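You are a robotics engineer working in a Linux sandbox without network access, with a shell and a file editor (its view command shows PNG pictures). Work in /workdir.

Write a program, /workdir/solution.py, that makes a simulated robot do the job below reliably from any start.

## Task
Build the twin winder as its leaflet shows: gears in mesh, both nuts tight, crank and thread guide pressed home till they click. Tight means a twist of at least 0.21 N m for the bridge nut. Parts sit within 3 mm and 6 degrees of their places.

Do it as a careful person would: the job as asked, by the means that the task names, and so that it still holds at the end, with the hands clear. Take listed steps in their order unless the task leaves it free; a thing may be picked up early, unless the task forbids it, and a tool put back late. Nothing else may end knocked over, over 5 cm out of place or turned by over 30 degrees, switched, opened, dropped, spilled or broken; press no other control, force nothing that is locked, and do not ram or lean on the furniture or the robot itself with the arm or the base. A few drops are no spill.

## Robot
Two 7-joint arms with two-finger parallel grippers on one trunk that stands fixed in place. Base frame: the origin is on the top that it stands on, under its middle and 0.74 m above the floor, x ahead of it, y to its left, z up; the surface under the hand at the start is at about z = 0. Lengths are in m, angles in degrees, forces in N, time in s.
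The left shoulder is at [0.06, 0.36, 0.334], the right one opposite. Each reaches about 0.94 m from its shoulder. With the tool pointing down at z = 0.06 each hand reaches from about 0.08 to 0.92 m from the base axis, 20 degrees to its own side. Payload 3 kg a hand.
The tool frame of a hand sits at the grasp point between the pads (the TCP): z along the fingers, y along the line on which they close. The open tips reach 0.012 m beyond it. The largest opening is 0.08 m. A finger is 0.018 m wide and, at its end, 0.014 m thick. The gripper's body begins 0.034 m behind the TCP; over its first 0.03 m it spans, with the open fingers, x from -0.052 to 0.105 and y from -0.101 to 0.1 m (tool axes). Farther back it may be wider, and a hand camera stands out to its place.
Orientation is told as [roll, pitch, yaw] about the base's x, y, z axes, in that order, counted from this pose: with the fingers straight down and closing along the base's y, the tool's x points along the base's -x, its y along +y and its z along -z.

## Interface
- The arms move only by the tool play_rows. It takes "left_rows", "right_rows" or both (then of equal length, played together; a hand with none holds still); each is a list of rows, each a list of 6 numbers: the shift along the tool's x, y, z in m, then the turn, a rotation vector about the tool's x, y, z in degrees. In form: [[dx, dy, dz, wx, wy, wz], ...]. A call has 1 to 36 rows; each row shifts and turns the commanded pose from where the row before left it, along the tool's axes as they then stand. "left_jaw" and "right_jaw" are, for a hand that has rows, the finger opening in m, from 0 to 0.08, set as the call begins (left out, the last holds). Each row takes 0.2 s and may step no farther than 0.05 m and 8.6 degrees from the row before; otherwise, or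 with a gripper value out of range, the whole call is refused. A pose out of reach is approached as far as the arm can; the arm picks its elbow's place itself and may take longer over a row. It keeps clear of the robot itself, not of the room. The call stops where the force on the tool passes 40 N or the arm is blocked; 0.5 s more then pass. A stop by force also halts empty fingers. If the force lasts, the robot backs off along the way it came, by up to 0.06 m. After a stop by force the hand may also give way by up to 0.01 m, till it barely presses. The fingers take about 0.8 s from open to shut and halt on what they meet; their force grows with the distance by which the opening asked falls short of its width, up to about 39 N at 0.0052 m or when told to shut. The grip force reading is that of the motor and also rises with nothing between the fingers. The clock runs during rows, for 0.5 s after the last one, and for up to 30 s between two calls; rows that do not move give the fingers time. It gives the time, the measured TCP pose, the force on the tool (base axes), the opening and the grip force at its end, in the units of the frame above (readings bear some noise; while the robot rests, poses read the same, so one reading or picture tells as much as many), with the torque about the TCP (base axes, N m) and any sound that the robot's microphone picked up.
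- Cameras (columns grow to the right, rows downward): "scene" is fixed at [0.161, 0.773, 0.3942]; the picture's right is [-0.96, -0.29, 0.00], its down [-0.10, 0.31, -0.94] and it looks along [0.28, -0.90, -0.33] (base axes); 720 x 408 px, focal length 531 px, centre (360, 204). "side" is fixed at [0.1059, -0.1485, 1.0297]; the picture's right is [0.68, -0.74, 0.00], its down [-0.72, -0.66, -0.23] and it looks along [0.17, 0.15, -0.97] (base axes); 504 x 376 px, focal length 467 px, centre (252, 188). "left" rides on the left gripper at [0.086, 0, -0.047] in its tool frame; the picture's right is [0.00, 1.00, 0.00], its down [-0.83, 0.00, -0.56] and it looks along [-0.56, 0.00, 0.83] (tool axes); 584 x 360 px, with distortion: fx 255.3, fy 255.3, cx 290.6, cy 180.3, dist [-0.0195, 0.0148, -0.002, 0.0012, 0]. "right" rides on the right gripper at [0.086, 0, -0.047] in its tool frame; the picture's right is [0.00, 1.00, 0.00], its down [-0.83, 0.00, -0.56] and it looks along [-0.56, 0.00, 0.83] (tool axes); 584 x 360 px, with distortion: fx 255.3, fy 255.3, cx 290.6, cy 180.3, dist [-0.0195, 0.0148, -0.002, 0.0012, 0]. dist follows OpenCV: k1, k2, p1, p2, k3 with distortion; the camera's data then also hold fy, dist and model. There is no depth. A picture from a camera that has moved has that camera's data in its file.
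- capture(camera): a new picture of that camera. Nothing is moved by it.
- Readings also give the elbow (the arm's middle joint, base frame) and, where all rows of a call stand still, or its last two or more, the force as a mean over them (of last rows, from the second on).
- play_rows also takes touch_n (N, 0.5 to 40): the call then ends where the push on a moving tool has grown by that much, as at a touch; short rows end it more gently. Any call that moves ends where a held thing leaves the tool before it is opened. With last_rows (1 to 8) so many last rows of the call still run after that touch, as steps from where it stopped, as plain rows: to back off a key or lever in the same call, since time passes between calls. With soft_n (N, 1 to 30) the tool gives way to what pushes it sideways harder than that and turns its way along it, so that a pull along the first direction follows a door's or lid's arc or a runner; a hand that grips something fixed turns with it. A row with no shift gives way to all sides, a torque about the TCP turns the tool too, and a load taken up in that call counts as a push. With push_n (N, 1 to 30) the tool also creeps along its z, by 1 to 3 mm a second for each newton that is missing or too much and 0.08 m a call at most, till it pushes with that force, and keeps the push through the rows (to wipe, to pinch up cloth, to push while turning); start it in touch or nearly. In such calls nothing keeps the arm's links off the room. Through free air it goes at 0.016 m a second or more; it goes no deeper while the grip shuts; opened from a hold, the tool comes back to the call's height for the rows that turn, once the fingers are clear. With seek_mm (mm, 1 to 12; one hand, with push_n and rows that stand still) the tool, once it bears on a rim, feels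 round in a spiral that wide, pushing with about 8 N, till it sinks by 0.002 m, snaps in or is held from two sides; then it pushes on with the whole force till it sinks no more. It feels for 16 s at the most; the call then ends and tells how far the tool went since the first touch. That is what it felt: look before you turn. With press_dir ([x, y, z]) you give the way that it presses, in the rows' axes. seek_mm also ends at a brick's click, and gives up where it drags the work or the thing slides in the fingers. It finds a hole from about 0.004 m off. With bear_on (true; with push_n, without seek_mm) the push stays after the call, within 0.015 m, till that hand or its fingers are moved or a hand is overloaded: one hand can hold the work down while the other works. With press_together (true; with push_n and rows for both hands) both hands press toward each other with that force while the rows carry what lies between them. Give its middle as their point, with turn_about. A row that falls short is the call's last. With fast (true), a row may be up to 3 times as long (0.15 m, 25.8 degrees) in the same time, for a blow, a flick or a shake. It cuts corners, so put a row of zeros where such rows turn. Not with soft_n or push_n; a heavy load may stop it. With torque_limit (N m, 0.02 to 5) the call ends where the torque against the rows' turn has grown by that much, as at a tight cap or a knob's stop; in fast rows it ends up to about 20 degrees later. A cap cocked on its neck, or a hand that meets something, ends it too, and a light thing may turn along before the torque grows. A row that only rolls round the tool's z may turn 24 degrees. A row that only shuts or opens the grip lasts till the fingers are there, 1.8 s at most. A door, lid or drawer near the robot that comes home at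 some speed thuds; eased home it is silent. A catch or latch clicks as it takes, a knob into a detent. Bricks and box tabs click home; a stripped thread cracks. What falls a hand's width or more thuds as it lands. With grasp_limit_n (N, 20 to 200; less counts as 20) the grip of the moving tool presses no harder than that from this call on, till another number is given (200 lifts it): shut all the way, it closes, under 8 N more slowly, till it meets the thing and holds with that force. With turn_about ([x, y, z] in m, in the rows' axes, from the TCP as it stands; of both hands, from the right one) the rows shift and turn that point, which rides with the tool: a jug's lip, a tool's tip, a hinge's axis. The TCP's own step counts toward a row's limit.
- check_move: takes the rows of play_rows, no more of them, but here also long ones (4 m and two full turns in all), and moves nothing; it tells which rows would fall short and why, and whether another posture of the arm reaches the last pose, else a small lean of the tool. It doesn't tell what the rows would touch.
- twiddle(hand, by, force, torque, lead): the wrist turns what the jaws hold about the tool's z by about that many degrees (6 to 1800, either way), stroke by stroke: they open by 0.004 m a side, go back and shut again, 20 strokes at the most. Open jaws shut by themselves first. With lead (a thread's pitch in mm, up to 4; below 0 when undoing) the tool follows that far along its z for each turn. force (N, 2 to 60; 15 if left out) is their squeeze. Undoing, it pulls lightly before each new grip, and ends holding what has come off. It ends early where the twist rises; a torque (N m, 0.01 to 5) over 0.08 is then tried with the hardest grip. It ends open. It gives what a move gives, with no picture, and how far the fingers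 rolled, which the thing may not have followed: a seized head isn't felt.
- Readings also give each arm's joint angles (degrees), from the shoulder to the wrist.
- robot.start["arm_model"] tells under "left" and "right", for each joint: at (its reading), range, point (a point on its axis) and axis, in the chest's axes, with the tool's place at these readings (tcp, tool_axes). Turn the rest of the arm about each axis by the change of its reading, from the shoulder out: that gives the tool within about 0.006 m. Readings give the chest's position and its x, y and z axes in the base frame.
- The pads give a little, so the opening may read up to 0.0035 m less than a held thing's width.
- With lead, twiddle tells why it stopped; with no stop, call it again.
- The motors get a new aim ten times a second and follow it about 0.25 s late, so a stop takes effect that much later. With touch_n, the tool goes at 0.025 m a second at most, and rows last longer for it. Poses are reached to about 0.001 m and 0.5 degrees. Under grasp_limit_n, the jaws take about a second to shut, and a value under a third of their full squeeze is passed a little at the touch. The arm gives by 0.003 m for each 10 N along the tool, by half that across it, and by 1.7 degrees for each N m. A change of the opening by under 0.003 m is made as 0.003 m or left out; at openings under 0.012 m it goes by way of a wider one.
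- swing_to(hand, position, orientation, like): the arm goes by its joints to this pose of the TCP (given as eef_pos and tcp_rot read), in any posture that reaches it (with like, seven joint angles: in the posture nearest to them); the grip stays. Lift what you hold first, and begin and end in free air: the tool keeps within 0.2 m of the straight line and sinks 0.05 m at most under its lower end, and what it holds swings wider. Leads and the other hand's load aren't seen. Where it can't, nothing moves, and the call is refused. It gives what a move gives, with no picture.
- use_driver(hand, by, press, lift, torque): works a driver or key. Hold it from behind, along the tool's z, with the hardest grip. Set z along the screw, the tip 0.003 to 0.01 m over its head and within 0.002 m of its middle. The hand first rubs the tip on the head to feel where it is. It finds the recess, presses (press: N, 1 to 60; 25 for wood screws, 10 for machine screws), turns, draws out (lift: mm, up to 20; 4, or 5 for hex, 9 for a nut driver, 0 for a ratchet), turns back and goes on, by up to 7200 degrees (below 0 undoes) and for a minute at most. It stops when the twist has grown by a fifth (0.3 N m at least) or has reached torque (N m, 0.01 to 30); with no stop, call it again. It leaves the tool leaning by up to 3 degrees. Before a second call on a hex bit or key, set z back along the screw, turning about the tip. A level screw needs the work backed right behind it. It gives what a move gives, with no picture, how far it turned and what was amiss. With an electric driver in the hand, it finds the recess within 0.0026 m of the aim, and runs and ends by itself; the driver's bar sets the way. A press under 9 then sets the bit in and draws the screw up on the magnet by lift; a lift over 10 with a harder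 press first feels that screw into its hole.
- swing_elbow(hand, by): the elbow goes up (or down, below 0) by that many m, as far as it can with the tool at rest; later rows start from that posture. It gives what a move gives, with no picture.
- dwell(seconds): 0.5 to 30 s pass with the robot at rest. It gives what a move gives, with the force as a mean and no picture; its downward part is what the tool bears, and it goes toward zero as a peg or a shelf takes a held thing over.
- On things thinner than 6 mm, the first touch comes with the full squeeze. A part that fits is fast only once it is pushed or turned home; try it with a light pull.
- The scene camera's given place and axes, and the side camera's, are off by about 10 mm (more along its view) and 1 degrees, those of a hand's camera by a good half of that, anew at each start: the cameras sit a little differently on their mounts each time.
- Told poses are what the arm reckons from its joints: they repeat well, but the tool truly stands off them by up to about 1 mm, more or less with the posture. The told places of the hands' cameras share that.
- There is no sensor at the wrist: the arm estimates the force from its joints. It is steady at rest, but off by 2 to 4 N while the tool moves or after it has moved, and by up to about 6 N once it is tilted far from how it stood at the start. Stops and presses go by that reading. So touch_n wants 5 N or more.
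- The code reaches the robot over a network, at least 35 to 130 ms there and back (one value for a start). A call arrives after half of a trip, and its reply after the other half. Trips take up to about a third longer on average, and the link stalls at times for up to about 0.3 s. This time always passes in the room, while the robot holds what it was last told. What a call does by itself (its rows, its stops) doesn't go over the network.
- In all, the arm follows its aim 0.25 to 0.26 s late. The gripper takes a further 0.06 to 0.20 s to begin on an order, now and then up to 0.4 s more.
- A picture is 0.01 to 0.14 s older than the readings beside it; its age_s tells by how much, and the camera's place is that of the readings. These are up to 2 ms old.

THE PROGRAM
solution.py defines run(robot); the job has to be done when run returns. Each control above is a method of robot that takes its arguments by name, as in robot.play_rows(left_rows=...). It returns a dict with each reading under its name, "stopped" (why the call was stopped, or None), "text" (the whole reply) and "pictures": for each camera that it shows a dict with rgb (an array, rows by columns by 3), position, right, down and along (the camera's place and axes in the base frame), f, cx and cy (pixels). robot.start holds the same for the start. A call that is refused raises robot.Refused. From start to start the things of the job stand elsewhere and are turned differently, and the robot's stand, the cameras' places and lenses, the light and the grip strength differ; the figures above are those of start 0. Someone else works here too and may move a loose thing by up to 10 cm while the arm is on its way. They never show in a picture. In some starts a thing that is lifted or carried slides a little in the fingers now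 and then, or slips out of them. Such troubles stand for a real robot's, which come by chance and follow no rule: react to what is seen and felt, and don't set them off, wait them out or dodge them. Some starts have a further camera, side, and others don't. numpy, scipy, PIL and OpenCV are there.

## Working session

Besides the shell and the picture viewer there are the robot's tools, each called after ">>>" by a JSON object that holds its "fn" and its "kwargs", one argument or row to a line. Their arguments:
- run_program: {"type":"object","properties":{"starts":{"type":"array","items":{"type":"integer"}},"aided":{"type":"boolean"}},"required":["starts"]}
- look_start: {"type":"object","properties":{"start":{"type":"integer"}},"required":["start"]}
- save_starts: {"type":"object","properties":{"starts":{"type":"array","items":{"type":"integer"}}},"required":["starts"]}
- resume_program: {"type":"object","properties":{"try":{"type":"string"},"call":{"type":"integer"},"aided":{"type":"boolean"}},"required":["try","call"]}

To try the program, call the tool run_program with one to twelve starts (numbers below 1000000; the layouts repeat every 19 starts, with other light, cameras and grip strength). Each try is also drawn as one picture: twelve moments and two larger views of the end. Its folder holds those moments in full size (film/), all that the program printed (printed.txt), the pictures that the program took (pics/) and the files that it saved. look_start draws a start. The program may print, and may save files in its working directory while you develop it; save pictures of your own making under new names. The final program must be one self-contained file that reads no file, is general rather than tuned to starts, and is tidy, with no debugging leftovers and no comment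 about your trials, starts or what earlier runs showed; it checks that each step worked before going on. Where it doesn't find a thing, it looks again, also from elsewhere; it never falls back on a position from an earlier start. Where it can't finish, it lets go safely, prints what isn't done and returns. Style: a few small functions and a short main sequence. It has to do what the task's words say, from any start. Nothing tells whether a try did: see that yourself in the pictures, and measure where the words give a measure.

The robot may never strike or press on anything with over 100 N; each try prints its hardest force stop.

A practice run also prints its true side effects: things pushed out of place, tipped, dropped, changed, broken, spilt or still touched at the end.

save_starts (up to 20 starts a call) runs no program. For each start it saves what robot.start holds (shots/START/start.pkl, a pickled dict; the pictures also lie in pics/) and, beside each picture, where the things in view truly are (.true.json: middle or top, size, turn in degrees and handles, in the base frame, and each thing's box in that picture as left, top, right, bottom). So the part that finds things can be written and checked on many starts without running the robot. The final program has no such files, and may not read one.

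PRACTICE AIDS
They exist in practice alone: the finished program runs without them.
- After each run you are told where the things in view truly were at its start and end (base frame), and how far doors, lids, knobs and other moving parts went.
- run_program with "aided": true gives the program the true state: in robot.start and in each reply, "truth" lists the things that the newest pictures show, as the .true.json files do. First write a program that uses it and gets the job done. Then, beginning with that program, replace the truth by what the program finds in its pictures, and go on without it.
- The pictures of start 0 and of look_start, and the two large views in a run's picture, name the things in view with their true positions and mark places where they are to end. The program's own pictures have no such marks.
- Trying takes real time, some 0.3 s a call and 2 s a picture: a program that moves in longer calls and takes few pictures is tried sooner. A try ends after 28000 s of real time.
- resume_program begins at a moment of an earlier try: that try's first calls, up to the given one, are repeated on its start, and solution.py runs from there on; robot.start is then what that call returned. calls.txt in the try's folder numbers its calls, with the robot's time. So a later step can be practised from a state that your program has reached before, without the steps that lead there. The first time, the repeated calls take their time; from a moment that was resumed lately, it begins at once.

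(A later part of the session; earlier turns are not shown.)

>>> {"fn": "run_program", "kwargs": {
  "starts": [19,26,27,28,29,30,31,32,33,34,24,37]
}}

```text
start 19: the program ran to its end; ended at 1688 s after 615 calls; force stops 0; side effects: none; picture: runs/026_start19/film.png
truly, at the start (base frame, m): brass bush middle [0.237, 0.097, 0.018], turned -170.0 degrees; brass bush middle [0.356, 0.144, 0.018], turned -28.0 degrees; brass bush middle [0.49, 0.182, 0.018], turned -140.0 degrees; brass bush middle [0.431, 0.164, 0.018], turned 70.0 degrees; big gear middle [0.151, 0.09, 0.04], turned 75.0 degrees; spindle gear middle [0.151, 0.214, 0.01], turned 135.0 degrees; idler gear middle [0.306, 0.302, 0.034], turned 11.0 degrees; spindle gear middle [0.505, 0.267, 0.033], turned -168.0 degrees; bridge bar middle [0.465, -0.02, 0.023], turned -90.0 degrees; spacer tube middle [0.239, -0.09, 0.025], turned 31.0 degrees; red thread bobbin middle [0.295, -0.25, 0.016], turned -90.0 degrees; red thread reel middle [0.248, -0.396, 0.024], turned 43.0 degrees; spacer tube middle [0.295, -0.185, 0.025], turned -90.0 degrees; green thread bobbin middle [0.183, -0.314, 0.012], turned 102.0 degrees; green thread reel middle [0.311, -0.412, 0.015], turned -177.0 degrees; bridge nut middle [0.344, -0.208, 0.016], turned 41.0 degrees
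truly, at the end (base frame, m): big gear middle [0.317, 0.032, 0.059], turned 143.0 degrees; spindle gear middle [0.317, -0.009, 0.052], turned -149.0 degrees; idler gear middle [0.318, -0.039, 0.044], turned 99.0 degrees; spindle gear middle [0.317, -0.069, 0.052], turned -31.0 degrees; bridge bar middle [0.318, -0.019, 0.061], turned -90.0 degrees; spacer tube middle [0.317, 0.08, 0.041], turned 136.0 degrees; red thread bobbin middle [0.317, -0.009, 0.074], turned 43.0 degrees; red thread reel middle [0.377, -0.01, 0.049], turned -32.0 degrees; spacer tube middle [0.317, -0.12, 0.041], turned -45.0 degrees; green thread bobbin middle [0.317, -0.069, 0.074], turned -143.0 degrees; green thread reel middle [0.377, -0.07, 0.049], turned 30.0 degrees; bridge nut middle [0.317, -0.119, 0.072], turned 27.0 degrees; bridge nut middle [0.317, 0.081, 0.072], turned -28.0 degrees; crank middle [0.317, 0.016, 0.103], turned -89.0 degrees; thread guide middle [0.377, 0.055, 0.042], turned -168.0 degrees; green shorts middle [0.373, 0.523, 0.029], its own corners (two of the hem, then the upper outer ends) [[0.326, 0.532, 0.001], [0.331, 0.42, 0.001], [0.446, 0.401, 0.005], [0.471, 0.539, 0.003]], the middle of its top edge [0.397, 0.442, 0.001], 19% lying open
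Setback: the bush is not where it was.
The winder is built.

start 26: the program ran to its end; ended at 1900 s after 679 calls; force stops 1, the hardest at 95 N; side effects: none; picture: runs/026_start26/film.png
truly, at the start (base frame, m): brass bush middle [0.197, 0.108, 0.018], turned 95.0 degrees; brass bush middle [0.29, 0.195, 0.018], turned -90.0 degrees; brass bush middle [0.424, 0.122, 0.018], turned 170.0 degrees; brass bush middle [0.398, 0.247, 0.018], turned 91.0 degrees; big gear middle [0.144, 0.228, 0.04], turned -2.0 degrees; spindle gear middle [0.227, 0.323, 0.042], turned 161.0 degrees; idler gear middle [0.392, 0.329, 0.034], turned 80.0 degrees; spindle gear middle [0.45, 0.35, 0.042], turned -154.0 degrees; bridge bar middle [0.465, 0.03, 0.023], turned -90.0 degrees; spacer tube middle [0.166, -0.241, 0.009], turned 87.0 degrees; red thread bobbin middle [0.295, -0.2, 0.016], turned -90.0 degrees; red thread reel middle [0.271, -0.311, 0.033], turned 71.0 degrees; spacer tube middle [0.28, -0.162, 0.025], turned -80.0 degrees; green thread bobbin middle [0.124, -0.088, 0.007], turned -85.0 degrees; green thread reel middle [0.32, -0.265, 0.033], turned -90.0 degrees; bridge nut middle [0.36, -0.135, 0.016], turned -90.0 degrees
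truly, at the end (base frame, m): brass bush middle [0.318, 0.011, 0.024], turned 127.0 degrees; brass bush middle [0.318, 0.04, 0.024], turned -120.0 degrees; brass bush middle [0.317, 0.082, 0.024], turned 47.0 degrees; brass bush middle [0.318, -0.02, 0.024], turned 50.0 degrees; big gear middle [0.318, 0.082, 0.059], turned 74.0 degrees; spindle gear middle [0.318, -0.02, 0.052], turned -120.0 degrees; idler gear middle [0.318, 0.01, 0.044], turned -158.0 degrees; spindle gear middle [0.317, 0.04, 0.052], turned 175.0 degrees; bridge bar middle [0.317, 0.03, 0.061], turned -90.0 degrees; spacer tube middle [0.318, -0.069, 0.041], turned 150.0 degrees; red thread bobbin middle [0.318, 0.04, 0.074], turned 178.0 degrees; red thread reel middle [0.378, 0.039, 0.049], turned 26.0 degrees; spacer tube middle [0.318, 0.13, 0.041], turned -80.0 degrees; green thread bobbin middle [0.317, -0.02, 0.074], turned 50.0 degrees; green thread reel middle [0.377, -0.02, 0.049], turned -151.0 degrees; bridge nut middle [0.318, -0.07, 0.072], turned -157.0 degrees
Setback: the fingers did not get round the big gear.
Setback: the crank is not where it was.
The winder is built.

start 27: the program ran to its end; ended at 1710 s after 661 calls; force stops 0; side effects: none; picture: runs/026_start27/film.png
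truly, at the start (base frame, m): brass bush middle [0.381, 0.3, 0.018], turned 66.0 degrees; brass bush middle [0.351, 0.131, 0.018], turned -86.0 degrees; brass bush middle [0.428, 0.164, 0.018], turned -124.0 degrees; brass bush middle [0.344, 0.164, 0.018], turned 50.0 degrees; big gear middle [0.184, 0.244, 0.04], turned -80.0 degrees; spindle gear middle [0.304, 0.316, 0.042], turned -28.0 degrees; idler gear middle [0.176, 0.004, 0.025], turned 127.0 degrees; spindle gear middle [0.472, 0.245, 0.042], turned -24.0 degrees; bridge bar middle [0.465, -0.02, 0.023], turned -90.0 degrees; spacer tube middle [0.093, -0.118, 0.016], turned 143.0 degrees; red thread bobbin middle [0.295, -0.25, 0.016], turned -90.0 degrees; red thread reel middle [0.275, -0.31, 0.033], turned -114.0 degrees; spacer tube middle [0.275, -0.192, 0.025], turned 154.0 degrees; green thread bobbin middle [0.123, -0.07, 0.007], turned 99.0 degrees; green thread reel middle [0.269, -0.377, 0.033], turned -107.0 degrees; bridge nut middle [0.36, -0.185, 0.016], turned -90.0 degrees
truly, at the end (base frame, m): brass bush middle [0.318, -0.009, 0.024], turned -102.0 degrees; brass bush middle [0.318, -0.069, 0.024], turned -110.0 degrees; brass bush middle [0.318, 0.033, 0.024], turned -140.0 degrees; brass bush middle [0.318, -0.039, 0.024], turned 50.0 degrees; big gear middle [0.318, 0.032, 0.059], turned 14.0 degrees; spindle gear middle [0.318, -0.068, 0.052], turned 57.0 degrees; idler gear middle [0.318, -0.039, 0.044], turned -157.0 degrees; spindle gear middle [0.318, -0.009, 0.052], turned -66.0 degrees; bridge bar middle [0.317, -0.019, 0.061], turned -90.0 degrees; spacer tube middle [0.317, -0.12, 0.041], turned -52.0 degrees; red thread bobbin middle [0.318, -0.008, 0.074],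 turned 44.0 degrees; red thread reel middle [0.378, -0.01, 0.049], turned 37.0 degrees; spacer tube middle [0.317, 0.081, 0.041], turned 170.0 degrees; green thread bobbin middle [0.317, -0.068, 0.074], turned -66.0 degrees; green thread reel middle [0.378, -0.07, 0.049], turned 26.0 degrees; bridge nut middle [0.317, -0.119, 0.072], turned -110.0 degrees
Setback: there is no room for the fingers at the idler gear.
Setback: there is no room for the fingers at the idler gear.
Setback: the guide does not go in.
The winder is built.

start 28: the program ran to its end; ended at 1727 s after 579 calls; force stops 1, the hardest at 40 N; side effects: none; picture: runs/026_start28/film.png
truly, at the start (base frame, m): brass bush middle [0.085, 0.133, 0.009], turned -119.0 degrees; brass bush middle [0.386, 0.155, 0.018], turned 95.0 degrees; brass bush middle [0.328, 0.182, 0.018], turned -116.0 degrees; brass bush middle [0.448, 0.172, 0.018], turned -84.0 degrees; big gear middle [0.144, 0.125, 0.04], turned -1.0 degrees; spindle gear middle [0.42, 0.306, 0.042], turned 60.0 degrees; idler gear middle [0.326, 0.291, 0.034], turned -176.0 degrees; spindle gear middle [0.489, 0.235, 0.042], turned 173.0 degrees; bridge bar middle [0.465, -0.02, 0.023], turned -90.0 degrees; spacer tube middle [0.162, -0.163, 0.016], turned -129.0 degrees; red thread bobbin middle [0.295, -0.25, 0.016], turned -90.0 degrees; red thread reel middle [0.296, -0.367, 0.033], turned 36.0 degrees; spacer tube middle [0.319, -0.193, 0.025], turned 147.0 degrees; green thread bobbin middle [0.192, -0.28, 0.016], turned -155.0 degrees; green thread reel middle [0.32, -0.315, 0.033], turned -90.0 degrees; bridge nut middle [0.377, -0.187, 0.016], turned 4.0 degrees
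truly, at the end (base frame, m): brass bush middle [0.318, 0.033, 0.024], turned 76.0 degrees; brass bush middle [0.318, -0.069, 0.024], turned 140.0 degrees; brass bush middle [0.317, -0.009, 0.024], turned -130.0 degrees; brass bush middle [0.318, -0.039, 0.025], turned -18.0 degrees; big gear middle [0.318, 0.031, 0.059], turned -38.0 degrees; spindle gear middle [0.318, -0.069, 0.052], turned 150.0 degrees; idler gear middle [0.318, -0.04, 0.045], turned -100.0 degrees; spindle gear middle [0.317, -0.01, 0.052], turned -176.0 degrees; bridge bar middle [0.318, -0.02, 0.061], turned -90.0 degrees; spacer tube middle [0.317, 0.081, 0.041], turned -83.0 degrees; red thread bobbin middle [0.317, -0.01, 0.074], turned 60.0 degrees; red thread reel middle [0.378, -0.01, 0.049], turned 171.0 degrees; spacer tube middle [0.318, -0.119, 0.041], turned 149.0 degrees; green thread bobbin middle [0.318, -0.07, 0.074], turned 114.0 degrees; green thread reel middle [0.378, -0.07, 0.049], turned -107.0 degrees; bridge nut middle [0.318, 0.081, 0.072], turned 30.0 degrees
Setback: the guide is not home.
The winder is built.

start 29: the program ran to its end; ended at 1937 s after 518 calls; force stops 0; side effects: none; picture: runs/026_start29/film.png
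truly, at the start (base frame, m): brass bush middle [0.153, 0.236, 0.009], turned 2.0 degrees; brass bush middle [0.34, 0.159, 0.018], turned 60.0 degrees; brass bush middle [0.487, 0.173, 0.018], turned -147.0 degrees; brass bush middle [0.425, 0.084, 0.018], turned 77.0 degrees; big gear middle [0.3, 0.29, 0.046], turned 53.0 degrees; spindle gear middle [0.178, 0.285, 0.033], turned 94.0 degrees; idler gear middle [0.152, 0.127, 0.025], turned -81.0 degrees; spindle gear middle [0.441, 0.278, 0.042], turned 151.0 degrees; bridge bar middle [0.465, -0.02, 0.023], turned -90.0 degrees; spacer tube middle [0.216, -0.066, 0.025], turned 129.0 degrees; red thread bobbin middle [0.295, -0.25, 0.016], turned -90.0 degrees; red thread reel middle [0.312, -0.402, 0.024], turned 175.0 degrees; spacer tube middle [0.277, -0.199, 0.025], turned -123.0 degrees; green thread bobbin middle [0.159, -0.251, 0.007], turned 21.0 degrees; green thread reel middle [0.333, -0.323, 0.033], turned 14.0 degrees; bridge nut middle [0.379, -0.234, 0.016], turned -105.0 degrees
truly, at the end (base frame, m): brass bush middle [0.318, -0.069, 0.024], turned 95.0 degrees; brass bush middle [0.317, -0.009, 0.024], turned 68.0 degrees; brass bush middle [0.317, 0.033, 0.024], turned -116.0 degrees; brass bush middle [0.317, -0.039, 0.024], turned 153.0 degrees; big gear middle [0.317, 0.033, 0.059], turned -165.0 degrees; spindle gear middle [0.318, -0.069, 0.052], turned 177.0 degrees; idler gear middle [0.317, -0.039, 0.044], turned -35.0 degrees; spindle gear middle [0.317, -0.009, 0.052], turned 172.0 degrees; bridge bar middle [0.318, -0.019, 0.061], turned -90.0 degrees; spacer tube middle [0.317, 0.081, 0.041], turned 114.0 degrees; red thread bobbin middle [0.317, -0.009, 0.074], turned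 44.0 degrees; red thread reel middle [0.377, -0.008, 0.049], turned 55.0 degrees; spacer tube middle [0.317, -0.119, 0.041], turned -109.0 degrees; green thread bobbin middle [0.318, -0.069, 0.074], turned -85.0 degrees; green thread reel middle [0.378, -0.07, 0.049], turned -17.0 degrees; bridge nut middle [0.317, 0.081, 0.072], turned -81.0 degrees
The winder is built.

start 30: the program ran to its end; ended at 433 s after 232 calls; force stops 0; side effects: tw bush0 is still touched; picture: runs/026_start30/film.png
truly, at the start (base frame, m): brass bush middle [0.124, 0.221, 0.008], turned 90.0 degrees; brass bush middle [0.296, 0.098, 0.018], turned -127.0 degrees; brass bush middle [0.373, 0.057, 0.018], turned 120.0 degrees; brass bush middle [0.341, 0.134, 0.018], turned -126.0 degrees; big gear middle [0.121, 0.128, 0.04], turned 57.0 degrees; spindle gear middle [0.376, 0.232, 0.042], turned 132.0 degrees; idler gear middle [0.24, 0.227, 0.03], turned -132.0 degrees; spindle gear middle [0.427, 0.165, 0.042], turned -50.0 degrees; bridge bar middle [0.415, -0.07, 0.023], turned -90.0 degrees; spacer tube middle [0.084, -0.158, 0.016], turned 110.0 degrees; red thread bobbin middle [0.245, -0.3, 0.016], turned -90.0 degrees; red thread reel middle [0.271, -0.47, 0.015], turned 175.0 degrees; spacer tube middle [0.222, -0.249, 0.025], turned -67.0 degrees; green thread bobbin middle [0.042, -0.12, 0.007], turned -165.0 degrees; green thread reel middle [0.215, -0.388, 0.033], turned -10.0 degrees; bridge nut middle [0.303, -0.277, 0.016], turned 2.0 degrees
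truly, at the end (base frame, m): brass bush middle [0.126, 0.22, 0.165], turned 87.0 degrees; brass bush middle [0.269, -0.121, 0.024], turned -130.0 degrees; brass bush middle [0.268, -0.09, 0.024], turned -149.0 degrees; brass bush middle [0.268, -0.06, 0.024], turned -140.0 degrees; big gear middle [0.33, 0.11, 0.049], turned 85.0 degrees; spindle gear middle [0.376, 0.232, 0.042], turned 132.0 degrees; idler gear middle [0.24, 0.227, 0.03], turned -132.0 degrees; spindle gear middle [0.427, 0.165, 0.042], turned -50.0 degrees; bridge bar middle [0.415, -0.07, 0.023], turned -90.0 degrees; spacer tube middle [0.084, -0.158, 0.016], turned 110.0 degrees; red thread bobbin middle [0.245, -0.3, 0.016], turned -90.0 degrees; red thread reel middle [0.271, -0.47, 0.015], turned 175.0 degrees; spacer tube middle [0.222, -0.249, 0.025], turned -67.0 degrees; green thread bobbin middle [0.042, -0.12, 0.007], turned -165.0 degrees; green thread reel middle [0.215, -0.388, 0.033], turned -10.0 degrees; bridge nut middle [0.303, -0.277, 0.016], turned 2.0 degrees
Setback: the left arm found no way.
Setback: the left arm found no way.
Setback: the left arm found no way.
Setback: the left arm found no way.
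Setback: the left arm found no way.
Setback: the left arm found no way.
Setback: the left arm found no way.
Stopped: the bush could not be fitted.

start 31: the program ran to its end; ended at 1527 s after 596 calls; force stops 0; side effects: none; picture: runs/026_start31/film.png
truly, at the start (base frame, m): brass bush middle [0.229, 0.293, 0.018], turned 7.0 degrees; brass bush middle [0.296, 0.189, 0.018], turned -73.0 degrees; brass bush middle [0.424, 0.185, 0.018], turned -113.0 degrees; brass bush middle [0.477, 0.187, 0.018], turned -151.0 degrees; big gear middle [0.292, 0.279, 0.049], turned 16.0 degrees; spindle gear middle [0.387, 0.313, 0.042], turned -75.0 degrees; idler gear middle [0.195, 0.14, 0.034], turned -39.0 degrees; spindle gear middle [0.442, 0.308, 0.042], turned 118.0 degrees; bridge bar middle [0.465, -0.02, 0.023], turned -90.0 degrees; spacer tube middle [0.176, -0.246, 0.016], turned 178.0 degrees; red thread bobbin middle [0.295, -0.25, 0.016], turned -90.0 degrees; red thread reel middle [0.29, -0.423, 0.015], turned -176.0 degrees; spacer tube middle [0.345, -0.228, 0.025], turned 117.0 degrees; green thread bobbin middle [0.138, -0.138, 0.007], turned 0.0 degrees; green thread reel middle [0.289, -0.332, 0.033], turned -53.0 degrees; bridge nut middle [0.36, -0.185, 0.016], turned -90.0 degrees
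truly, at the end (base frame, m): brass bush middle [0.318, 0.033, 0.024], turned -75.0 degrees; brass bush middle [0.318, -0.069, 0.024], turned 61.0 degrees; brass bush middle [0.317, -0.039, 0.024], turned -159.0 degrees; brass bush middle [0.318, -0.009, 0.024], turned 145.0 degrees; big gear middle [0.319, 0.031, 0.059], turned -132.0 degrees; spindle gear middle [0.317, -0.069, 0.052], turned 31.0 degrees; idler gear middle [0.317, -0.039, 0.044], turned -20.0 degrees; spindle gear middle [0.318, -0.009, 0.052], turned -62.0 degrees; bridge bar middle [0.318, -0.02, 0.061], turned -90.0 degrees; spacer tube middle [0.317, 0.081, 0.041], turned 88.0 degrees; red thread bobbin middle [0.318, -0.009, 0.074], turned 43.0 degrees; red thread reel middle [0.377, -0.01, 0.049], turned 1.0 degrees; spacer tube middle [0.317, -0.119, 0.041], turned -151.0 degrees; green thread bobbin middle [0.317, -0.069, 0.074], turned -152.0 degrees; green thread reel middle [0.378, -0.07, 0.049], turned 158.0 degrees; bridge nut middle [0.317, 0.081, 0.072], turned -81.0 degrees
Setback: the crank has slipped.
The winder is built.

start 32: the program ran to its end; ended at 1537 s after 576 calls; force stops 0; side effects: none; picture: runs/026_start32/film.png
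truly, at the start (base frame, m): brass bush middle [0.028, 0.155, 0.009], turned 95.0 degrees; brass bush middle [0.375, 0.243, 0.018], turned -89.0 degrees; brass bush middle [0.42, 0.218, 0.018], turned -80.0 degrees; brass bush middle [0.375, 0.129, 0.018], turned 162.0 degrees; big gear middle [0.197, 0.214, 0.049], turned -127.0 degrees; spindle gear middle [0.135, 0.132, 0.033], turned 75.0 degrees; idler gear middle [0.103, 0.181, 0.025], turned -3.0 degrees; spindle gear middle [0.485, 0.276, 0.01], turned -91.0 degrees; bridge bar middle [0.415, 0.03, 0.023], turned -90.0 degrees; spacer tube middle [0.15, -0.009, 0.025], turned 114.0 degrees; red thread bobbin middle [0.245, -0.2, 0.016], turned -90.0 degrees; red thread reel middle [0.205, -0.373, 0.015], turned 8.0 degrees; spacer tube middle [0.244, -0.151, 0.025], turned -52.0 degrees; green thread bobbin middle [0.186, -0.061, 0.016], turned 180.0 degrees; green thread reel middle [0.28, -0.299, 0.033], turned 24.0 degrees; bridge nut middle [0.31, -0.135, 0.016], turned -90.0 degrees
truly, at the end (base frame, m): brass bush middle [0.268, 0.011, 0.024], turned 162.0 degrees; brass bush middle [0.268, -0.019, 0.024], turned -2.0 degrees; brass bush middle [0.268, 0.083, 0.024], turned -154.0 degrees; brass bush middle [0.268, 0.041, 0.024], turned 41.0 degrees; big gear middle [0.268, 0.083, 0.059], turned 132.0 degrees; spindle gear middle [0.267, -0.019, 0.052], turned 120.0 degrees; idler gear middle [0.268, 0.011, 0.044], turned 100.0 degrees; spindle gear middle [0.268, 0.041, 0.052], turned -30.0 degrees; bridge bar middle [0.268, 0.03, 0.061], turned -90.0 degrees; spacer tube middle [0.267, -0.07, 0.041], turned -142.0 degrees; red thread bobbin middle [0.268, 0.041, 0.074], turned -10.0 degrees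; red thread reel middle [0.327, 0.04, 0.049], turned 92.0 degrees; spacer tube middle [0.267, 0.13, 0.041], turned 128.0 degrees; green thread bobbin middle [0.267, -0.019, 0.074], turned 135.0 degrees; green thread reel middle [0.327, -0.02, 0.049], turned -51.0 degrees; bridge nut middle [0.267, -0.07, 0.072], turned 62.0 degrees
Setback: the bush is not where it was.
The winder is built.

start 33: the program ran to its end; ended at 2210 s after 683 calls; force stops 1, the hardest at 40 N; side effects: none; picture: runs/026_start33/film.png
truly, at the start (base frame, m): brass bush middle [0.234, 0.04, 0.018], turned 3.0 degrees; brass bush middle [0.426, 0.12, 0.018], turned 157.0 degrees; brass bush middle [0.424, -0.012, 0.018], turned -104.0 degrees; brass bush middle [0.39, 0.145, 0.018], turned -90.0 degrees; big gear middle [0.236, 0.305, 0.049], turned 91.0 degrees; spindle gear middle [0.178, 0.105, 0.033], turned 52.0 degrees; idler gear middle [0.143, 0.179, 0.015], turned -162.0 degrees; spindle gear middle [0.477, 0.214, 0.042], turned 139.0 degrees; bridge bar middle [0.465, -0.02, 0.023], turned -90.0 degrees; spacer tube middle [0.192, -0.213, 0.025], turned 140.0 degrees; red thread bobbin middle [0.295, -0.25, 0.016], turned -90.0 degrees; red thread reel middle [0.278, -0.371, 0.033], turned -126.0 degrees; spacer tube middle [0.295, -0.185, 0.025], turned -90.0 degrees; green thread bobbin middle [0.245, -0.074, 0.016], turned 136.0 degrees; green thread reel middle [0.32, -0.315, 0.033], turned -90.0 degrees; bridge nut middle [0.36, -0.185, 0.016], turned -90.0 degrees
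truly, at the end (base frame, m): brass bush middle [0.317, 0.032, 0.024], turned -37.0 degrees; brass bush middle [0.317, -0.009, 0.024], turned 140.0 degrees; brass bush middle [0.317, -0.07, 0.024], turned -71.0 degrees; brass bush middle [0.317, -0.04, 0.024], turned -77.0 degrees; big gear middle [0.317, 0.032, 0.059], turned 169.0 degrees; spindle gear middle [0.317, -0.07, 0.052], turned 59.0 degrees; idler gear middle [0.317, -0.039, 0.044], turned 18.0 degrees; spindle gear middle [0.317, -0.009, 0.052], turned 88.0 degrees; bridge bar middle [0.317, -0.019, 0.061], turned -90.0 degrees; spacer tube middle [0.317, 0.081, 0.041], turned -157.0 degrees; red thread bobbin middle [0.318, -0.009, 0.074], turned -78.0 degrees; red thread reel middle [0.378, -0.009, 0.049], turned -81.0 degrees; spacer tube middle [0.317, -0.119, 0.041], turned -76.0 degrees; green thread bobbin middle [0.317, -0.07, 0.074], turned -101.0 degrees; green thread reel middle [0.377, -0.07, 0.049], turned -106.0 degrees; bridge nut middle [0.317, 0.081, 0.072], turned 145.0 degrees
Setback: the fingers did not close on the nut.
Setback: the nut has slipped.
Setback: the guide has slipped.
Setback: the crank has slipped.
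The winder is built.

start 34: the program ran to its end; ended at 1474 s after 603 calls; force stops 0; side effects: none; picture: runs/026_start34/film.png
truly, at the start (base frame, m): brass bush middle [0.239, 0.062, 0.018], turned 30.0 degrees; brass bush middle [0.451, 0.147, 0.018], turned 179.0 degrees; brass bush middle [0.28, 0.191, 0.018], turned -79.0 degrees; brass bush middle [0.491, 0.14, 0.018], turned 125.0 degrees; big gear middle [0.263, 0.286, 0.046], turned -80.0 degrees; spindle gear middle [0.246, 0.011, 0.042], turned -132.0 degrees; idler gear middle [0.178, 0.109, 0.025], turned 164.0 degrees; spindle gear middle [0.479, 0.231, 0.042], turned -70.0 degrees; bridge bar middle [0.465, -0.02, 0.023], turned -90.0 degrees; spacer tube middle [0.204, -0.145, 0.025], turned 103.0 degrees; red thread bobbin middle [0.295, -0.25, 0.016], turned -90.0 degrees; red thread reel middle [0.251, -0.4, 0.024], turned 102.0 degrees; spacer tube middle [0.295, -0.185, 0.025], turned -90.0 degrees; green thread bobbin middle [0.149, -0.2, 0.007], turned 155.0 degrees; green thread reel middle [0.283, -0.427, 0.015], turned 3.0 degrees; bridge nut middle [0.348, -0.219, 0.016], turned -85.0 degrees
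truly, at the end (base frame, m): brass bush middle [0.318, -0.01, 0.024], turned 16.0 degrees; brass bush middle [0.317, 0.032, 0.024], turned 104.0 degrees; brass bush middle [0.317, -0.07, 0.024], turned -123.0 degrees; brass bush middle [0.317, -0.04, 0.024], turned 65.0 degrees; big gear middle [0.318, 0.032, 0.059], turned 60.0 degrees; spindle gear middle [0.317, -0.07, 0.052], turned -150.0 degrees; idler gear middle [0.317, -0.04, 0.044], turned -140.0 degrees; spindle gear middle [0.318, -0.01, 0.052], turned -119.0 degrees; bridge bar middle [0.318, -0.021, 0.061], turned -90.0 degrees; spacer tube middle [0.317, -0.12, 0.041], turned 126.0 degrees; red thread bobbin middle [0.318, -0.01, 0.074], turned -14.0 degrees; red thread reel middle [0.377, -0.009, 0.049], turned 41.0 degrees; spacer tube middle [0.318, 0.08, 0.041], turned -3.0 degrees; green thread bobbin middle [0.317, -0.07, 0.074], turned -112.0 degrees; green thread reel middle [0.377, -0.069, 0.049], turned -30.0 degrees; bridge nut middle [0.318, -0.12, 0.072], turned -110.0 degrees
Setback: the fingers did not close on the bush.
Setback: the nut has slipped.
Setback: the green reel is not where it was.
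The winder is built.

start 24: the program ran to its end; ended at 972 s after 659 calls; force stops 0; side effects: none; picture: runs/026_start24/film.png
truly, at the start (base frame, m): brass bush middle [0.348, 0.17, 0.018], turned -98.0 degrees; brass bush middle [0.329, 0.058, 0.018], turned -80.0 degrees; brass bush middle [0.287, 0.074, 0.018], turned 170.0 degrees; brass bush middle [0.248, 0.101, 0.018], turned -12.0 degrees; big gear middle [0.18, -0.101, 0.049], turned 5.0 degrees; spindle gear middle [0.202, 0.176, 0.042], turned 155.0 degrees; idler gear middle [0.097, -0.093, 0.025], turned 25.0 degrees; spindle gear middle [0.448, 0.159, 0.042], turned -77.0 degrees; bridge bar middle [0.415, -0.12, 0.023], turned -90.0 degrees; spacer tube middle [0.164, -0.452, 0.025], turned -6.0 degrees; red thread bobbin middle [0.245, -0.35, 0.016], turned -90.0 degrees; red thread reel middle [0.213, -0.42, 0.033], turned 151.0 degrees; spacer tube middle [0.335, -0.332, 0.025], turned -106.0 degrees; green thread bobbin middle [0.055, -0.221, 0.007], turned 27.0 degrees; green thread reel middle [0.268, -0.516, 0.015], turned 172.0 degrees; bridge nut middle [0.256, -0.3, 0.016], turned 130.0 degrees
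truly, at the end (base frame, m): brass bush middle [0.331, 0.195, 0.018], turned -64.0 degrees; brass bush middle [0.329, 0.058, 0.018], turned -80.0 degrees; brass bush middle [0.287, 0.074, 0.018], turned 170.0 degrees; brass bush middle [0.248, 0.101, 0.018], turned -12.0 degrees; big gear middle [0.18, -0.101, 0.049], turned 5.0 degrees; spindle gear middle [0.202, 0.176, 0.042], turned 155.0 degrees; idler gear middle [0.097, -0.093, 0.025], turned 25.0 degrees; spindle gear middle [0.448, 0.159, 0.042], turned -77.0 degrees; bridge bar middle [0.415, -0.12, 0.023], turned -90.0 degrees; spacer tube middle [0.164, -0.452, 0.025], turned -6.0 degrees; red thread bobbin middle [0.245, -0.35, 0.016], turned -90.0 degrees; red thread reel middle [0.213, -0.42, 0.033], turned 151.0 degrees; spacer tube middle [0.335, -0.332, 0.025], turned -106.0 degrees; green thread bobbin middle [0.055, -0.221, 0.007], turned 27.0 degrees; green thread reel middle [0.268, -0.516, 0.015], turned 172.0 degrees; bridge nut middle [0.256, -0.3, 0.016], turned 130.0 degrees
Setback: the bush does not go in.
Setback: the bush does not go in.
Setback: the bush does not go in.
Setback: the bush does not go in.
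Setback: the bush does not go in.
Setback: the bush does not go in.
Setback: the bush does not go in.
Setback: the bush does not go in.
Stopped: the bush could not be fitted.

start 37: the program ran to its end; ended at 1791 s after 787 calls; force stops 1, the hardest at 40 N; side effects: none; picture: runs/026_start37/film.png
truly, at the start (base frame, m): brass bush middle [0.385, 0.216, 0.018], turned 92.0 degrees; brass bush middle [0.29, 0.045, 0.018], turned -90.0 degrees; brass bush middle [0.484, 0.069, 0.018], turned -115.0 degrees; brass bush middle [0.306, 0.088, 0.018], turned 178.0 degrees; big gear middle [0.176, 0.116, 0.04], turned 65.0 degrees; spindle gear middle [0.294, 0.16, 0.042], turned 179.0 degrees; idler gear middle [0.144, -0.096, 0.025], turned 69.0 degrees; spindle gear middle [0.48, 0.174, 0.042], turned 86.0 degrees; bridge bar middle [0.465, -0.12, 0.023], turned -90.0 degrees; spacer tube middle [0.229, -0.244, 0.025], turned -156.0 degrees; red thread bobbin middle [0.295, -0.35, 0.016], turned -90.0 degrees; red thread reel middle [0.304, -0.527, 0.015], turned 10.0 degrees; spacer tube middle [0.308, -0.27, 0.025], turned 49.0 degrees; green thread bobbin middle [0.24, -0.129, 0.016], turned -144.0 degrees; green thread reel middle [0.32, -0.415, 0.033], turned -90.0 degrees; bridge nut middle [0.36, -0.285, 0.016], turned -90.0 degrees
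truly, at the end (base frame, m): brass bush middle [0.317, -0.14, 0.024], turned 122.0 degrees; brass bush middle [0.318, -0.068, 0.024], turned -105.0 degrees; brass bush middle [0.317, -0.17, 0.024], turned -130.0 degrees; brass bush middle [0.317, -0.11, 0.024], turned -153.0 degrees; big gear middle [0.318, -0.069, 0.059], turned 108.0 degrees; spindle gear middle [0.317, -0.17, 0.052], turned 179.0 degrees; idler gear middle [0.317, -0.141, 0.044], turned 80.0 degrees; spindle gear middle [0.317, -0.11, 0.052], turned 57.0 degrees; bridge bar middle [0.318, -0.12, 0.061], turned -90.0 degrees; spacer tube middle [0.318, -0.02, 0.041], turned -51.0 degrees; red thread bobbin middle [0.317, -0.11, 0.074], turned -137.0 degrees; red thread reel middle [0.378, -0.11, 0.049], turned -76.0 degrees; spacer tube middle [0.317, -0.22, 0.041], turned 139.0 degrees; green thread bobbin middle [0.317, -0.17, 0.074], turned -173.0 degrees; green thread reel middle [0.378, -0.17, 0.049], turned 120.0 degrees; bridge nut middle [0.317, -0.22, 0.072], turned -132.0 degrees
Setback: the fingers did not get round the guide.
Setback: the guide does not go in.
Setback: the guide is not home.
The winder is built.
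```

```bash
cd /workdir; ./sm 026 | grep -v "^[0-9]*:found\|bush does not go in" | cut -c1-150 | awk '!/REFUSED/' ; grep -h "NOWAY" runs/026_*/log.txt | tr -s ' ' | sort | uniq -c | cut -c1-200; grep -h TORQUE runs/026_*/log.txt | tr -d ' '
```

```text
## /workdir/runs/026_start19 19 parts,  w4438  The winder is built.
131:SETBACK the bush is not where it was
766: by rows [ 17. 4. 13. 148. 87. 72. 96.] [ 28. 4.3 1.8 147.3 87.5 73.4 95.4]
## /workdir/runs/026_start24 0 parts,  w2098  Stopped: the bush could not be fitted.
## /workdir/runs/026_start26 19 parts,  w5062  The winder is built.
321:SETBACK the fingers did not get round the big gear
854:SETBACK the crank is not where it was
## /workdir/runs/026_start27 19 parts,  w4508  The winder is built.
247:SETBACK there is no room for the fingers at the idler gear
255:SETBACK there is no room for the fingers at the idler gear
752:SETBACK the guide does not go in
## /workdir/runs/026_start28 19 parts,  w4716  The winder is built.
183: #130 t247.0 w491 play_ r {touch_n: 28} [319.1 -9.8 45.3] gap 0.3 | STOP 13: the force on the tool passed its limit at 40 N 
624:SETBACK the guide is not home
## /workdir/runs/026_start29 19 parts,  w5284  The winder is built.
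## /workdir/runs/026_start30 3 parts,  w898  Stopped: the bush could not be fitted.
354:SETBACK the left arm found no way
359:SETBACK the left arm found no way
364:SETBACK the left arm found no way
369:SETBACK the left arm found no way
374:SETBACK the left arm found no way
379:SETBACK the left arm found no way
384:SETBACK the left arm found no way
## /workdir/runs/026_start31 19 parts,  w3363  The winder is built.
696:SETBACK the crank has slipped
## /workdir/runs/026_start32 19 parts,  w3734  The winder is built.
104:SETBACK the bush is not where it was
807: by rows [ 68. 9. -1. 130. -11. 53. -30.] [ 55.9 9.5 11.6 130. -13.7 53.4 -28.2]
## /workdir/runs/026_start33 19 parts,  w5795  The winder is built.
81:part bush [233.85 40.53 26.88 -12.05 179.33 -0.82] 0.58
437:SETBACK the fingers did not close on the nut
505: #356 t1269.2 w3736 play_ l {touch_n: 8} [317.8 80.1 91.2] gap 13.0 | STOP 18: the force on the tool passed its limit at 40 N 
518:SETBACK the nut has slipped
593:SETBACK the guide has slipped
834: by rows [ 34. 2. -1. 144. 74. 66. -193.] [ 5.2 1.6 5. 143.5 13.1 38.3 -29.1]
838:SETBACK the crank has slipped
## /workdir/runs/026_start34 19 parts,  w3385  The winder is built.
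133:SETBACK the fingers did not close on the bush
518:SETBACK the nut has slipped
677:SETBACK the green reel is not where it was
## /workdir/runs/026_start37 19 parts,  w4083  The winder is built.
507:SETBACK the fingers did not get round the guide
695:SETBACK the guide does not go in
699: #467 t1217.1 w3058 play_ l {touch_n: 5} [336.6 191.5 61.9] gap 16.8 | STOP 17: the force on the tool passed its limit at 40 N 
895:SETBACK the guide is not home
      6 NOWAY left 0 [-114. -8. -4. 143. -0. 50. 0.] [-157. -8. 0. 143. 0. 50. 0.] [ 12. 39. 70. 128. -69. 34. 42.]
      6 NOWAY left 0 [-114. -8. -4. 143. -0. 50. 0.] [-157. -8. 0. 143. 0. 50. 0.] [ 13. 39. 69. 128. -70. 34. 42.]
      3 NOWAY left 0 [-114. -8. -4. 143. -0. 50. 0.] [-157. -8. 0. 143. 0. 50. 0.] [ 13. 39. 70. 128. -69. 34. 42.]
      6 NOWAY left 0 [-114. -8. -4. 143. -0. 50. 0.] [-157. -8. 0. 143. 0. 50. 0.] [ 13. 39. 70. 128. -70. 34. 42.]
      3 NOWAY left 0 [-114. -8. -4. 143. -0. 50. 0.] [-157. -8. 0. 143. 0. 50. 0.] [ 13. 40. 69. 128. -70. 34. 42.]
      1 NOWAY right 1 [ 5. 2. 5. 144. 13. 38. -29.] [ 34. 2. -1. 144. 74. 66. -193.] [-69. -8. -1. 143. -0. 50. 0.]
TORQUE[(-0.3,0.1),(-0.8,0.03),(-0.8,0.02)]
TORQUE[(-1.0,-0.21),(-1.1,-0.03),(-1.4,0.01),(-1.7,-0.2),(-2.0,-0.12),(-2.3,-0.26),(-2.7,-0.06),(-3.0,0.04),(-3.3,-0.04),(-3.8,-0.04),(-3.9,-0.15),(-4.2,-0.13)]
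TORQUE[(-6.2,0.02),(-8.3,0.0),(-10.5,0.09),(-12.5,-0.04),(-14.5,0.04),(-16.3,0.21)]
TORQUE[(-16.0,0.22),(-15.4,0.19),(-14.4,0.18),(-13.9,0.13),(-13.2,0.09),(-12.5,0.06),(-11.8,0.07),(-11.2,0.07),(-10.2,0.18),(-9.8,0.19),(-8.7,0.2),(-8.3,0.23),(-7.7,0.22),(-6.8,0.22),(-6.3,0.03),(-5.4,0.09),(-5.0,0.23),(-4.0,0.17),(-3.6,0.08),(-2.7,0.03),(-1.9,0.19),(-1.5,0.39),(-0.8,0.39),(-0.1,0.26)]
TORQUE[(0.5,0.15),(1.3,0.1),(1.8,0.12)]
TORQUE[(-0.4,0.02),(-0.4,0.0),(-0.9,-0.01)]
TORQUE[(-0.9,0.03),(-1.2,-0.16),(-1.4,-0.03),(-1.7,0.0),(-2.1,-0.14),(-2.4,0.01),(-2.7,-0.02),(-3.0,-0.07),(-3.3,-0.09),(-3.5,0.06),(-3.8,-0.15),(-4.1,-0.04)]
TORQUE[(-5.9,-0.2),(-8.1,-0.18),(-9.9,0.01),(-12.3,-0.03),(-14.4,0.09),(-16.5,0.11)]
TORQUE[(-16.2,0.17),(-15.2,0.15),(-14.7,0.2),(-13.9,0.11),(-13.1,0.29),(-12.7,0.29),(-11.8,0.17),(-11.0,0.39),(-10.7,0.38),(-9.9,0.24),(-9.1,0.35),(-8.4,0.26),(-7.7,0.31),(-7.0,0.44),(-6.3,0.41),(-5.6,0.48),(-4.9,0.33),(-4.2,0.36),(-3.5,0.47),(-2.8,0.33),(-2.1,0.39),(-1.4,0.35),(-0.6,0.29),(0.1,0.23)]
TORQUE[(0.6,-0.01),(1.1,-0.01),(1.6,0.05)]
TORQUE[(-0.4,0.21),(-0.4,0.21),(-0.9,0.15)]
TORQUE[(-0.9,0.11),(-1.3,0.19),(-1.7,0.04),(-2.0,0.0),(-2.2,0.07),(-2.5,-0.04),(-2.9,-0.09),(-3.3,-0.1),(-3.4,0.23),(-3.8,0.15),(-4.2,0.2),(-4.3,0.14)]
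TORQUE[(-6.4,0.0),(-8.4,0.17),(-10.4,0.25),(-12.6,0.07),(-14.4,0.16),(-16.4,-0.06)]
TORQUE[(-16.3,0.2),(-15.7,0.43),(-15.0,0.45),(-14.3,0.28),(-13.6,0.48),(-13.0,0.49),(-12.3,0.47),(-11.7,0.41),(-10.6,0.4),(-10.2,0.42),(-9.6,0.31),(-9.0,0.39),(-7.9,0.53),(-7.4,0.54),(-6.7,0.29),(-6.0,0.33),(-5.3,0.24),(-4.6,0.21),(-3.9,0.33),(-3.1,0.39),(-2.4,0.32),(-1.6,0.48),(-0.9,0.22),(-0.3,0.32)]
TORQUE[(0.8,0.03),(1.3,0.08),(1.8,0.08)]
```

```bash
cd /workdir && grep -n "limit at\|blocked\|passed" runs/026_start26/log.txt | cut -c1-330; n=$(grep -n "limit at\|passed" runs/026_start26/log.txt | head -1 | cut -d: -f1); sed -n "$((n-12)),$((n+6))p" runs/026_start26/log.txt | grep -v capture | tr -s ' ' | cut -c1-170; echo; sed -n 497,522p runs/026_start33/log.txt | grep -v capture | tr -s ' ' | sed 's/{.by[^}]*}//' | cut -c1-200
```

```text
320:    #216 t422.9 w984 play_ r {'touch_n': 9} [145.6 225.4  54.9] F [0.5, 0.1, -3.5] gap 21.6 | STOP 9: the force on the tool passed its limit at 95 N (the readings are from after the stop)
 seated 0.53 0.0
== CHECKPOINT 208 spindle gear
plan big gear [144. 227. -1.] 0 seat 0 2.1 right slant 6 7 at [-0. 0. 52.] 22 [ 51 19 29 122 -7 36 -39]
 #209 t408.7 w969 swing l [405.1 608.3 202.1] F [-1.8, -0.5, 0.0] gap 21.6 
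 #210 t411.8 w972 swing l [-174.1 729.9 231.1] F [-3.0, -0.2, -1.4] gap 21.6 
 #211 t414.2 w974 swing r [ 572.1 -312.8 199.7] F [-1.1, -0.1, -0.2] gap 21.6 
 #212 t417.3 w976 swing r [147. 222.8 175.3] F [0.5, -0.7, -1.3] gap 21.6 
 #214 t420.3 w979 play_ r {'right_jaw': 0.022} [145.2 223.7 88.8] F [1.0, -0.2, -1.2] gap 21.6 
 locate 0.58 [ 0.54 -0.56 -43.75] [ -0.25 -179.98 -0. ]
 #216 t422.9 w984 play_ r {'touch_n': 9} [145.6 225.4 54.9] F [0.5, 0.1, -3.5] gap 21.6 | STOP 9: the force on the tool passed its limit at 95 N (the readings are from af
SETBACK the fingers did not get round the big gear
 #217 t425.0 w986 play_ r [171.5 190.8 173.8] F [-1.5, 0.4, -3.6] gap 21.6 
 #218 t425.8 w987 swing l [-173.4 729.9 231.1] F [-1.3, -1.0, 0.2] gap 21.6 
 #219 t427.6 w989 swing r [218. 154.4 120.7] F [-0.8, -0.9, -2.4] gap 21.6 
 #220 t429.1 w990 swing r [212.8 161.2 330.3] F [-0.5, -0.5, -2.0] gap 21.6 
 #221 t430.6 w991 swing r [217.8 199.8 158.8] F [1.2, -0.2, -0.5] gap 21.6 

 #348 t1190.8 w3477 twidd l  [317.4 81.1 86.1] F [-0.4, 0.1, 0.2] gap 44.5 fingers rolled: 390.0 | strokes: 7 -102.8
 #349 t1192.2 w3478 play_ l {'touch_n': 9, 'left_jaw': 0.042} [317.4 80.2 85.8] F [0.0, 0.1, 0.0] gap 41.6 
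 #350 t1254.4 w3721 twidd l  [317.1 81.7 87.6] F [0.0, 0.1, -0.4] gap 44.1 fingers rolled: 441.0 | strokes: 7 | stopped: the twist at the wrist rose to the torque asked for -179.9
 #351 t1256.0 w3722 play_ l [316.7 82.3 174.9] F [-1.1, -1.0, -0.1] gap 44.1 
 #352 t1258.6 w3725 swing l [398.9 273.7 128.3] F [-1.7, -1.3, 0.5] gap 44.1 
 #353 t1261.0 w3727 swing l [463.2 360.6 347.4] F [-1.4, -1.2, -1.3] gap 44.1 
 #354 t1263.2 w3728 swing l [317.8 80.9 175.1] F [0.8, -0.9, 0.2] gap 44.1 
 #355 t1265.0 w3730 play_ l {'left_jaw': 0.013} [317.3 80.7 111.9] F [-0.5, -0.6, 0.5] gap 13.0 
 #356 t1269.2 w3736 play_ l {'touch_n': 8} [317.8 80.1 91.2] F [-1.6, -1.2, -0.9] gap 13.0 | STOP 18: the force on the tool passed its limit at 40 N (the readings are from after the stop)
 pressed 0.3 
 #357 t1270.9 w3740 play_ l [317.8 80.5 174.7] F [-0.4, -0.6, -1.0] gap 13.0 
== CHECKPOINT 357 nut
plan nut [ 388. -240. 9.] 0 seat 0 0.9 left slant 0 0 at [-0. 0. 16.] 43 [ 61 33 0 94 0 52 -13]
 #358 t1274.7 w3744 swing l [ 387.7 -239.7 175.4] F [-0.2, 0.2, -0.3] gap 13.0 
 #360 t1277.8 w3746 play_ l {'left_jaw': 0.0434} [ 388.3 -239.7 63.3] F [-1.3, -0.9, 0.8] gap 43.0 
 locate 0.78 [ 0.45 0.41 -0.02] [-0. -0. -0.]
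 #362 t1280.5 w3749 play_ l {'touch_n': 9} [ 388.7 -239. 24.7] F [-1.1, -0.3, 1.3] gap 43.0 
 #363 t1282.2 w3756 play_ l {'left_jaw': 0.0} [ 388.7 -239.1 24.9] F [-1.0, -0.2, 1.7] gap 28.8 
 #364 t1283.6 w3759 play_ l [ 388.8 -239.6 102.8] F [-0.4, -0.1, -0.3] gap 0.0 | STOP 5: the held thing left the tool
SETBACK the nut has slipped
 #365 t1285.0 w3761 play_ l [ 388.3 -239.6 174.4] F [-0.4, -1.0, 0.4] gap 0.0 
 #366 t1288.0 w3763 swing l [ 424.7 -226.7 173.3] F [-0.5, -0.9, 0.4] gap 0.0 
 #368 t1290.5 w3766 swing l [ 395.3 -202.7 173.8] F [-0.8, -1.6, 0.8] gap 0.0 
```

```bash
cd /workdir && ./lg 24 026 | grep "^mount\|^plate\|^plan" | cut -c1-150; ./lg 24 026 | awk '/^plan/{f=1} f' | head -42 | grep -v "free\|swing" | cut -c1-120; grep -h "^mount" runs/026_*/log.txt | tr -s ' ' | paste - - | cut -c1-170; ls runs/026_start24/m*.jpg | sort -V | head -3
```

```text
mount [-1.73 -1.54 -2.11 0.05 0.19 0.02] [0. 0. 0.23]
mount [-1.7 -1.36 -5.43 -0.36 0.17 1.08] [-0.06 0.64 0.05]
plate [ 289.77 -119.75 0. 0. 0. 0.11]
plan bush [348. 171. 9.] 0 seat 0 2.4 left slant 7 7 at [ 0. -0. 24.] 30 [ 29 -14 5 159 -2 41 -19]
plan bush [328. 196. 9.] 0 seat 0 2.4 left slant 7 7 at [ 0. -0. 24.] 30 [ 31 -19 0 164 0 42 4]
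plan bush [327. 197. 9.] 0 seat 0 2.5 left slant 7 7 at [ 0. -0. 24.] 30 [ 30 -19 0 164 1 42 -174]
plan bush [331. 195. 9.] 0 seat 0 3.6 left slant 7 7 at [-0. -0. 24.] 30 [ 21 -21 14 167 -1 38 -56]
plan bush [330. 195. 9.] 0 seat 0 3.9 left slant 7 7 at [-0. -0. 24.] 30 [ 93 -43 -66 162 -56 59 -200]
plan bush [333. 194. 9.] 0 seat 0 3.8 left slant 7 7 at [ 0. 0. 24.] 30 [ 36 -21 -9 166 5 37 -123]
plan bush [337. 191. 9.] 0 seat 0 3.3 left slant 7 7 at [ 0. 0. 24.] 30 [ 21 -19 8 165 14 39 43]
plan bush [329. 196. 9.] 0 seat 0 6.0 left slant 7 7 at [ 0. -0. 24.] 30 [ 15 -20 18 164 7 42 -197]
plan bush [348. 171. 9.] 0 seat 0 2.4 left slant 7 7 at [ 0. -0. 24.] 30 [ 29 -14 5 159 -2 41 -19]
 #80 t164.2 w438 play_ l {left_jaw: 0.03} [351.3 166.1 69.8] F [0.5, 1.5, 1.4] gap 30.0 head pan, tilt: [-10.1, 63.6]
 locate 0.83 [-0.3 -0.38 -0.02] [-0. -0. 0.]
 #82 t166.8 w440 play_ l {touch_n: 9} [348.3 170. 32.4] F [0.8, -0.7, 0.9] gap 30.0 head pan, tilt: [-10.1, 63.6]
 #83 t168.3 w445 play_ l {left_jaw: 0.0} [348.3 169.9 32.5] F [0.6, -0.5, 1.0] gap 14.9 head pan, tilt: [-10.1, 63.6]
 #84 t170.5 w449 play_ l [348.2 169.8 174.8] F [-1.0, 1.3, -1.0] gap 14.9 head pan, tilt: [-10.1, 63.6]
 #86 t175.6 w458 play_ l [ 268.6 -170.2 60.7] F [-1.6, -0.5, 0.8] gap 14.9 head pan, tilt: [-10.1, 63.6]
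 hand [-0.83 0.46 0. -0.02 -0.35 -0.11] 0.73
 plate [-0.04 0.04 -0.06]
 want [ 267.7 -169.95 38.7 ]
 #88 t177.0 w461 play_ l [ 267.4 -170.2 54. ] F [-1.3, 0.4, 0.8] gap 14.9 head pan, tilt: [-10.1, 63.6]
 #89 t179.0 w467 play_ l {touch_n: 6} [ 268.5 -170.9 45.1] F [-0.6, 1.1, -2.5] gap 14.9 head pan, tilt: [-10.1, 63.6] | 
 height 6.4
 #90 t184.4 w492 play_ l {push_n: 8} [ 268.4 -171. 40.9] F [0.1, 2.4, 7.8] gap 14.9 head pan, tilt: [-10.1, 63.6]
 height 2.2
 #91 t189.8 w517 play_ l {push_n: 20} [ 269.7 -173.2 38.3] F [-2.1, 2.8, 22.0] gap 14.9 head pan, tilt: [-10.1, 63.6]
 height -0.4
SETBACK the bush does not go in
 #92 t193.2 w527 play_ l [ 269.3 -171.5 164.4] F [0.0, 0.3, -0.3] gap 14.9 head pan, tilt: [-10.1, 63.6]
 #94 t198.0 w534 play_ l [329.7 195.2 78.1] F [-0.5, 0.8, -0.4] gap 14.9 head pan, tilt: [-10.1, 63.6]
 #95 t202.1 w541 play_ l {touch_n: 5} [329.6 195.3 31.7] F [-0.6, 2.9, 0.5] gap 14.9 head pan, tilt: [-10.1, 63.6] | STO
 #96 t203.6 w543 play_ l {left_jaw: 0.023} [329.6 195.3 31.6] F [-0.5, 2.7, 0.5] gap 22.8 head pan, tilt: [-10.1, 63.6]
 #97 t205.8 w544 play_ l [336. 192.7 175.1] F [0.7, -0.2, 1.9] gap 22.8 head pan, tilt: [-10.1, 63.6]
plan bush [328. 196. 9.] 0 seat 0 2.4 left slant 7 7 at [ 0. -0. 24.] 30 [ 31 -19 0 164 0 42 4]
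 #112 t234.8 w573 play_ l {left_jaw: 0.03} [333.6 194.1 70.1] F [-0.2, 1.5, 1.1] gap 30.0 head pan, tilt: [-10.1, 63.6]
 locate 0.83 [ 0.02 -0.1 -0.03] [-0. -0. 0.]
 #114 t237.3 w576 play_ l {touch_n: 9} [329.2 196.7 32.6] F [-0.7, 1.1, 0.5] gap 30.0 head pan, tilt: [-10.1, 63.6]
 #115 t238.9 w580 play_ l {left_jaw: 0.0} [329.2 196.7 32.7] F [-0.6, 1.0, 0.4] gap 14.9 head pan, tilt: [-10.1, 63.6]
 #116 t241.1 w584 play_ l [328.5 196.7 174.8] F [1.1, 0.1, 0.4] gap 14.9 head pan, tilt: [-10.1, 63.6]
mount [ 7.65 -1.51 12.02 -0.54 0.24 -0.07] [0. 0. 0.9]	mount [-2.46 3.77 2.83 -0.41 -0.25 -0.16] [-0.06 0.41 -0.25]
mount [-1.73 -1.54 -2.11 0.05 0.19 0.02] [0. 0. 0.23]	mount [-1.7 -1.36 -5.43 -0.36 0.17 1.08] [-0.06 0.64 0.05]
mount [ 3.47 -2.46 -0.2 -0.07 0.46 -0.1 ] [ 0. 0. -0.56]	mount [-1.12 7.89 4.52 -0.55 0.21 0.24] [0.86 0.04 0.8 ]
mount [ 1.06 3.4 4.5 -0.34 0.34 -0.26] [0. 0. 0.35]	mount [ 3.97 2.42 -0.09 0.15 -0.02 -0.86] [ 0.22 -0.41 1.22]
mount [ 3.7 -0.71 -12.59 -0.21 0.64 -0.26] [ 0. 0. -0.57]	mount [-0.74 4.63 -7.41 0.01 -0.52 0.01] [ 0.37 -0.39 0.3 ]
mount [ 4.79 0.62 5.65 -0.27 0.38 -0.41] [0. 0. 0.09]	mount [-4.68 4.62 -5.97 0.05 -0.05 0.16] [-0.31 -0.46 0.2 ]
mount [ 6.55 2.15 -0.3 -0.36 -0.27 0.48] [ 0. 0. -0.04]	mount [-3.07 3.37 4.8 -0.05 0.16 -0.49] [ 0.16 -1.02 0.68]
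mount [ 5.53 -2.32 0.28 -0.22 0.24 -0.21] [0. 0. 0.17]	mount [ 4.88 4.6 -4.65 -0.1 0.09 0.16] [ 0.44 -0.02 0.46]
mount [-1.51 2.56 15.1 0.08 0.38 -0.1 ] [0. 0. 0.78]	mount [ 2.03 -2.11 -10.09 -1.17 -0.32 -0.19] [ 0.48 0.23 -0.72]
mount [ 6.69 -3.37 0.81 0.01 -0.57 -0.02] [0. 0. 0.11]	mount [-3.02 0.76 10.02 0.1 0.39 -0.01] [-0.06 0.88 -0.09]
mount [ 3.75 -4.37 -5.22 0.27 -0.31 -0. ] [ 0. 0. -0.32]	mount [ 3.99 0.02 7.58 -0.6 -0.36 0.05] [0.87 0.01 1.25]
mount [-0.43 1.91 6.86 -0.67 0.03 0.29] [0. 0. 0.11]	mount [-0.65 3.1 -3.28 -0.53 -0.33 0.53] [ 0.23 -0.18 0.49]
runs/026_start24/m81.jpg
runs/026_start24/m87.jpg
runs/026_start24/m113.jpg
```

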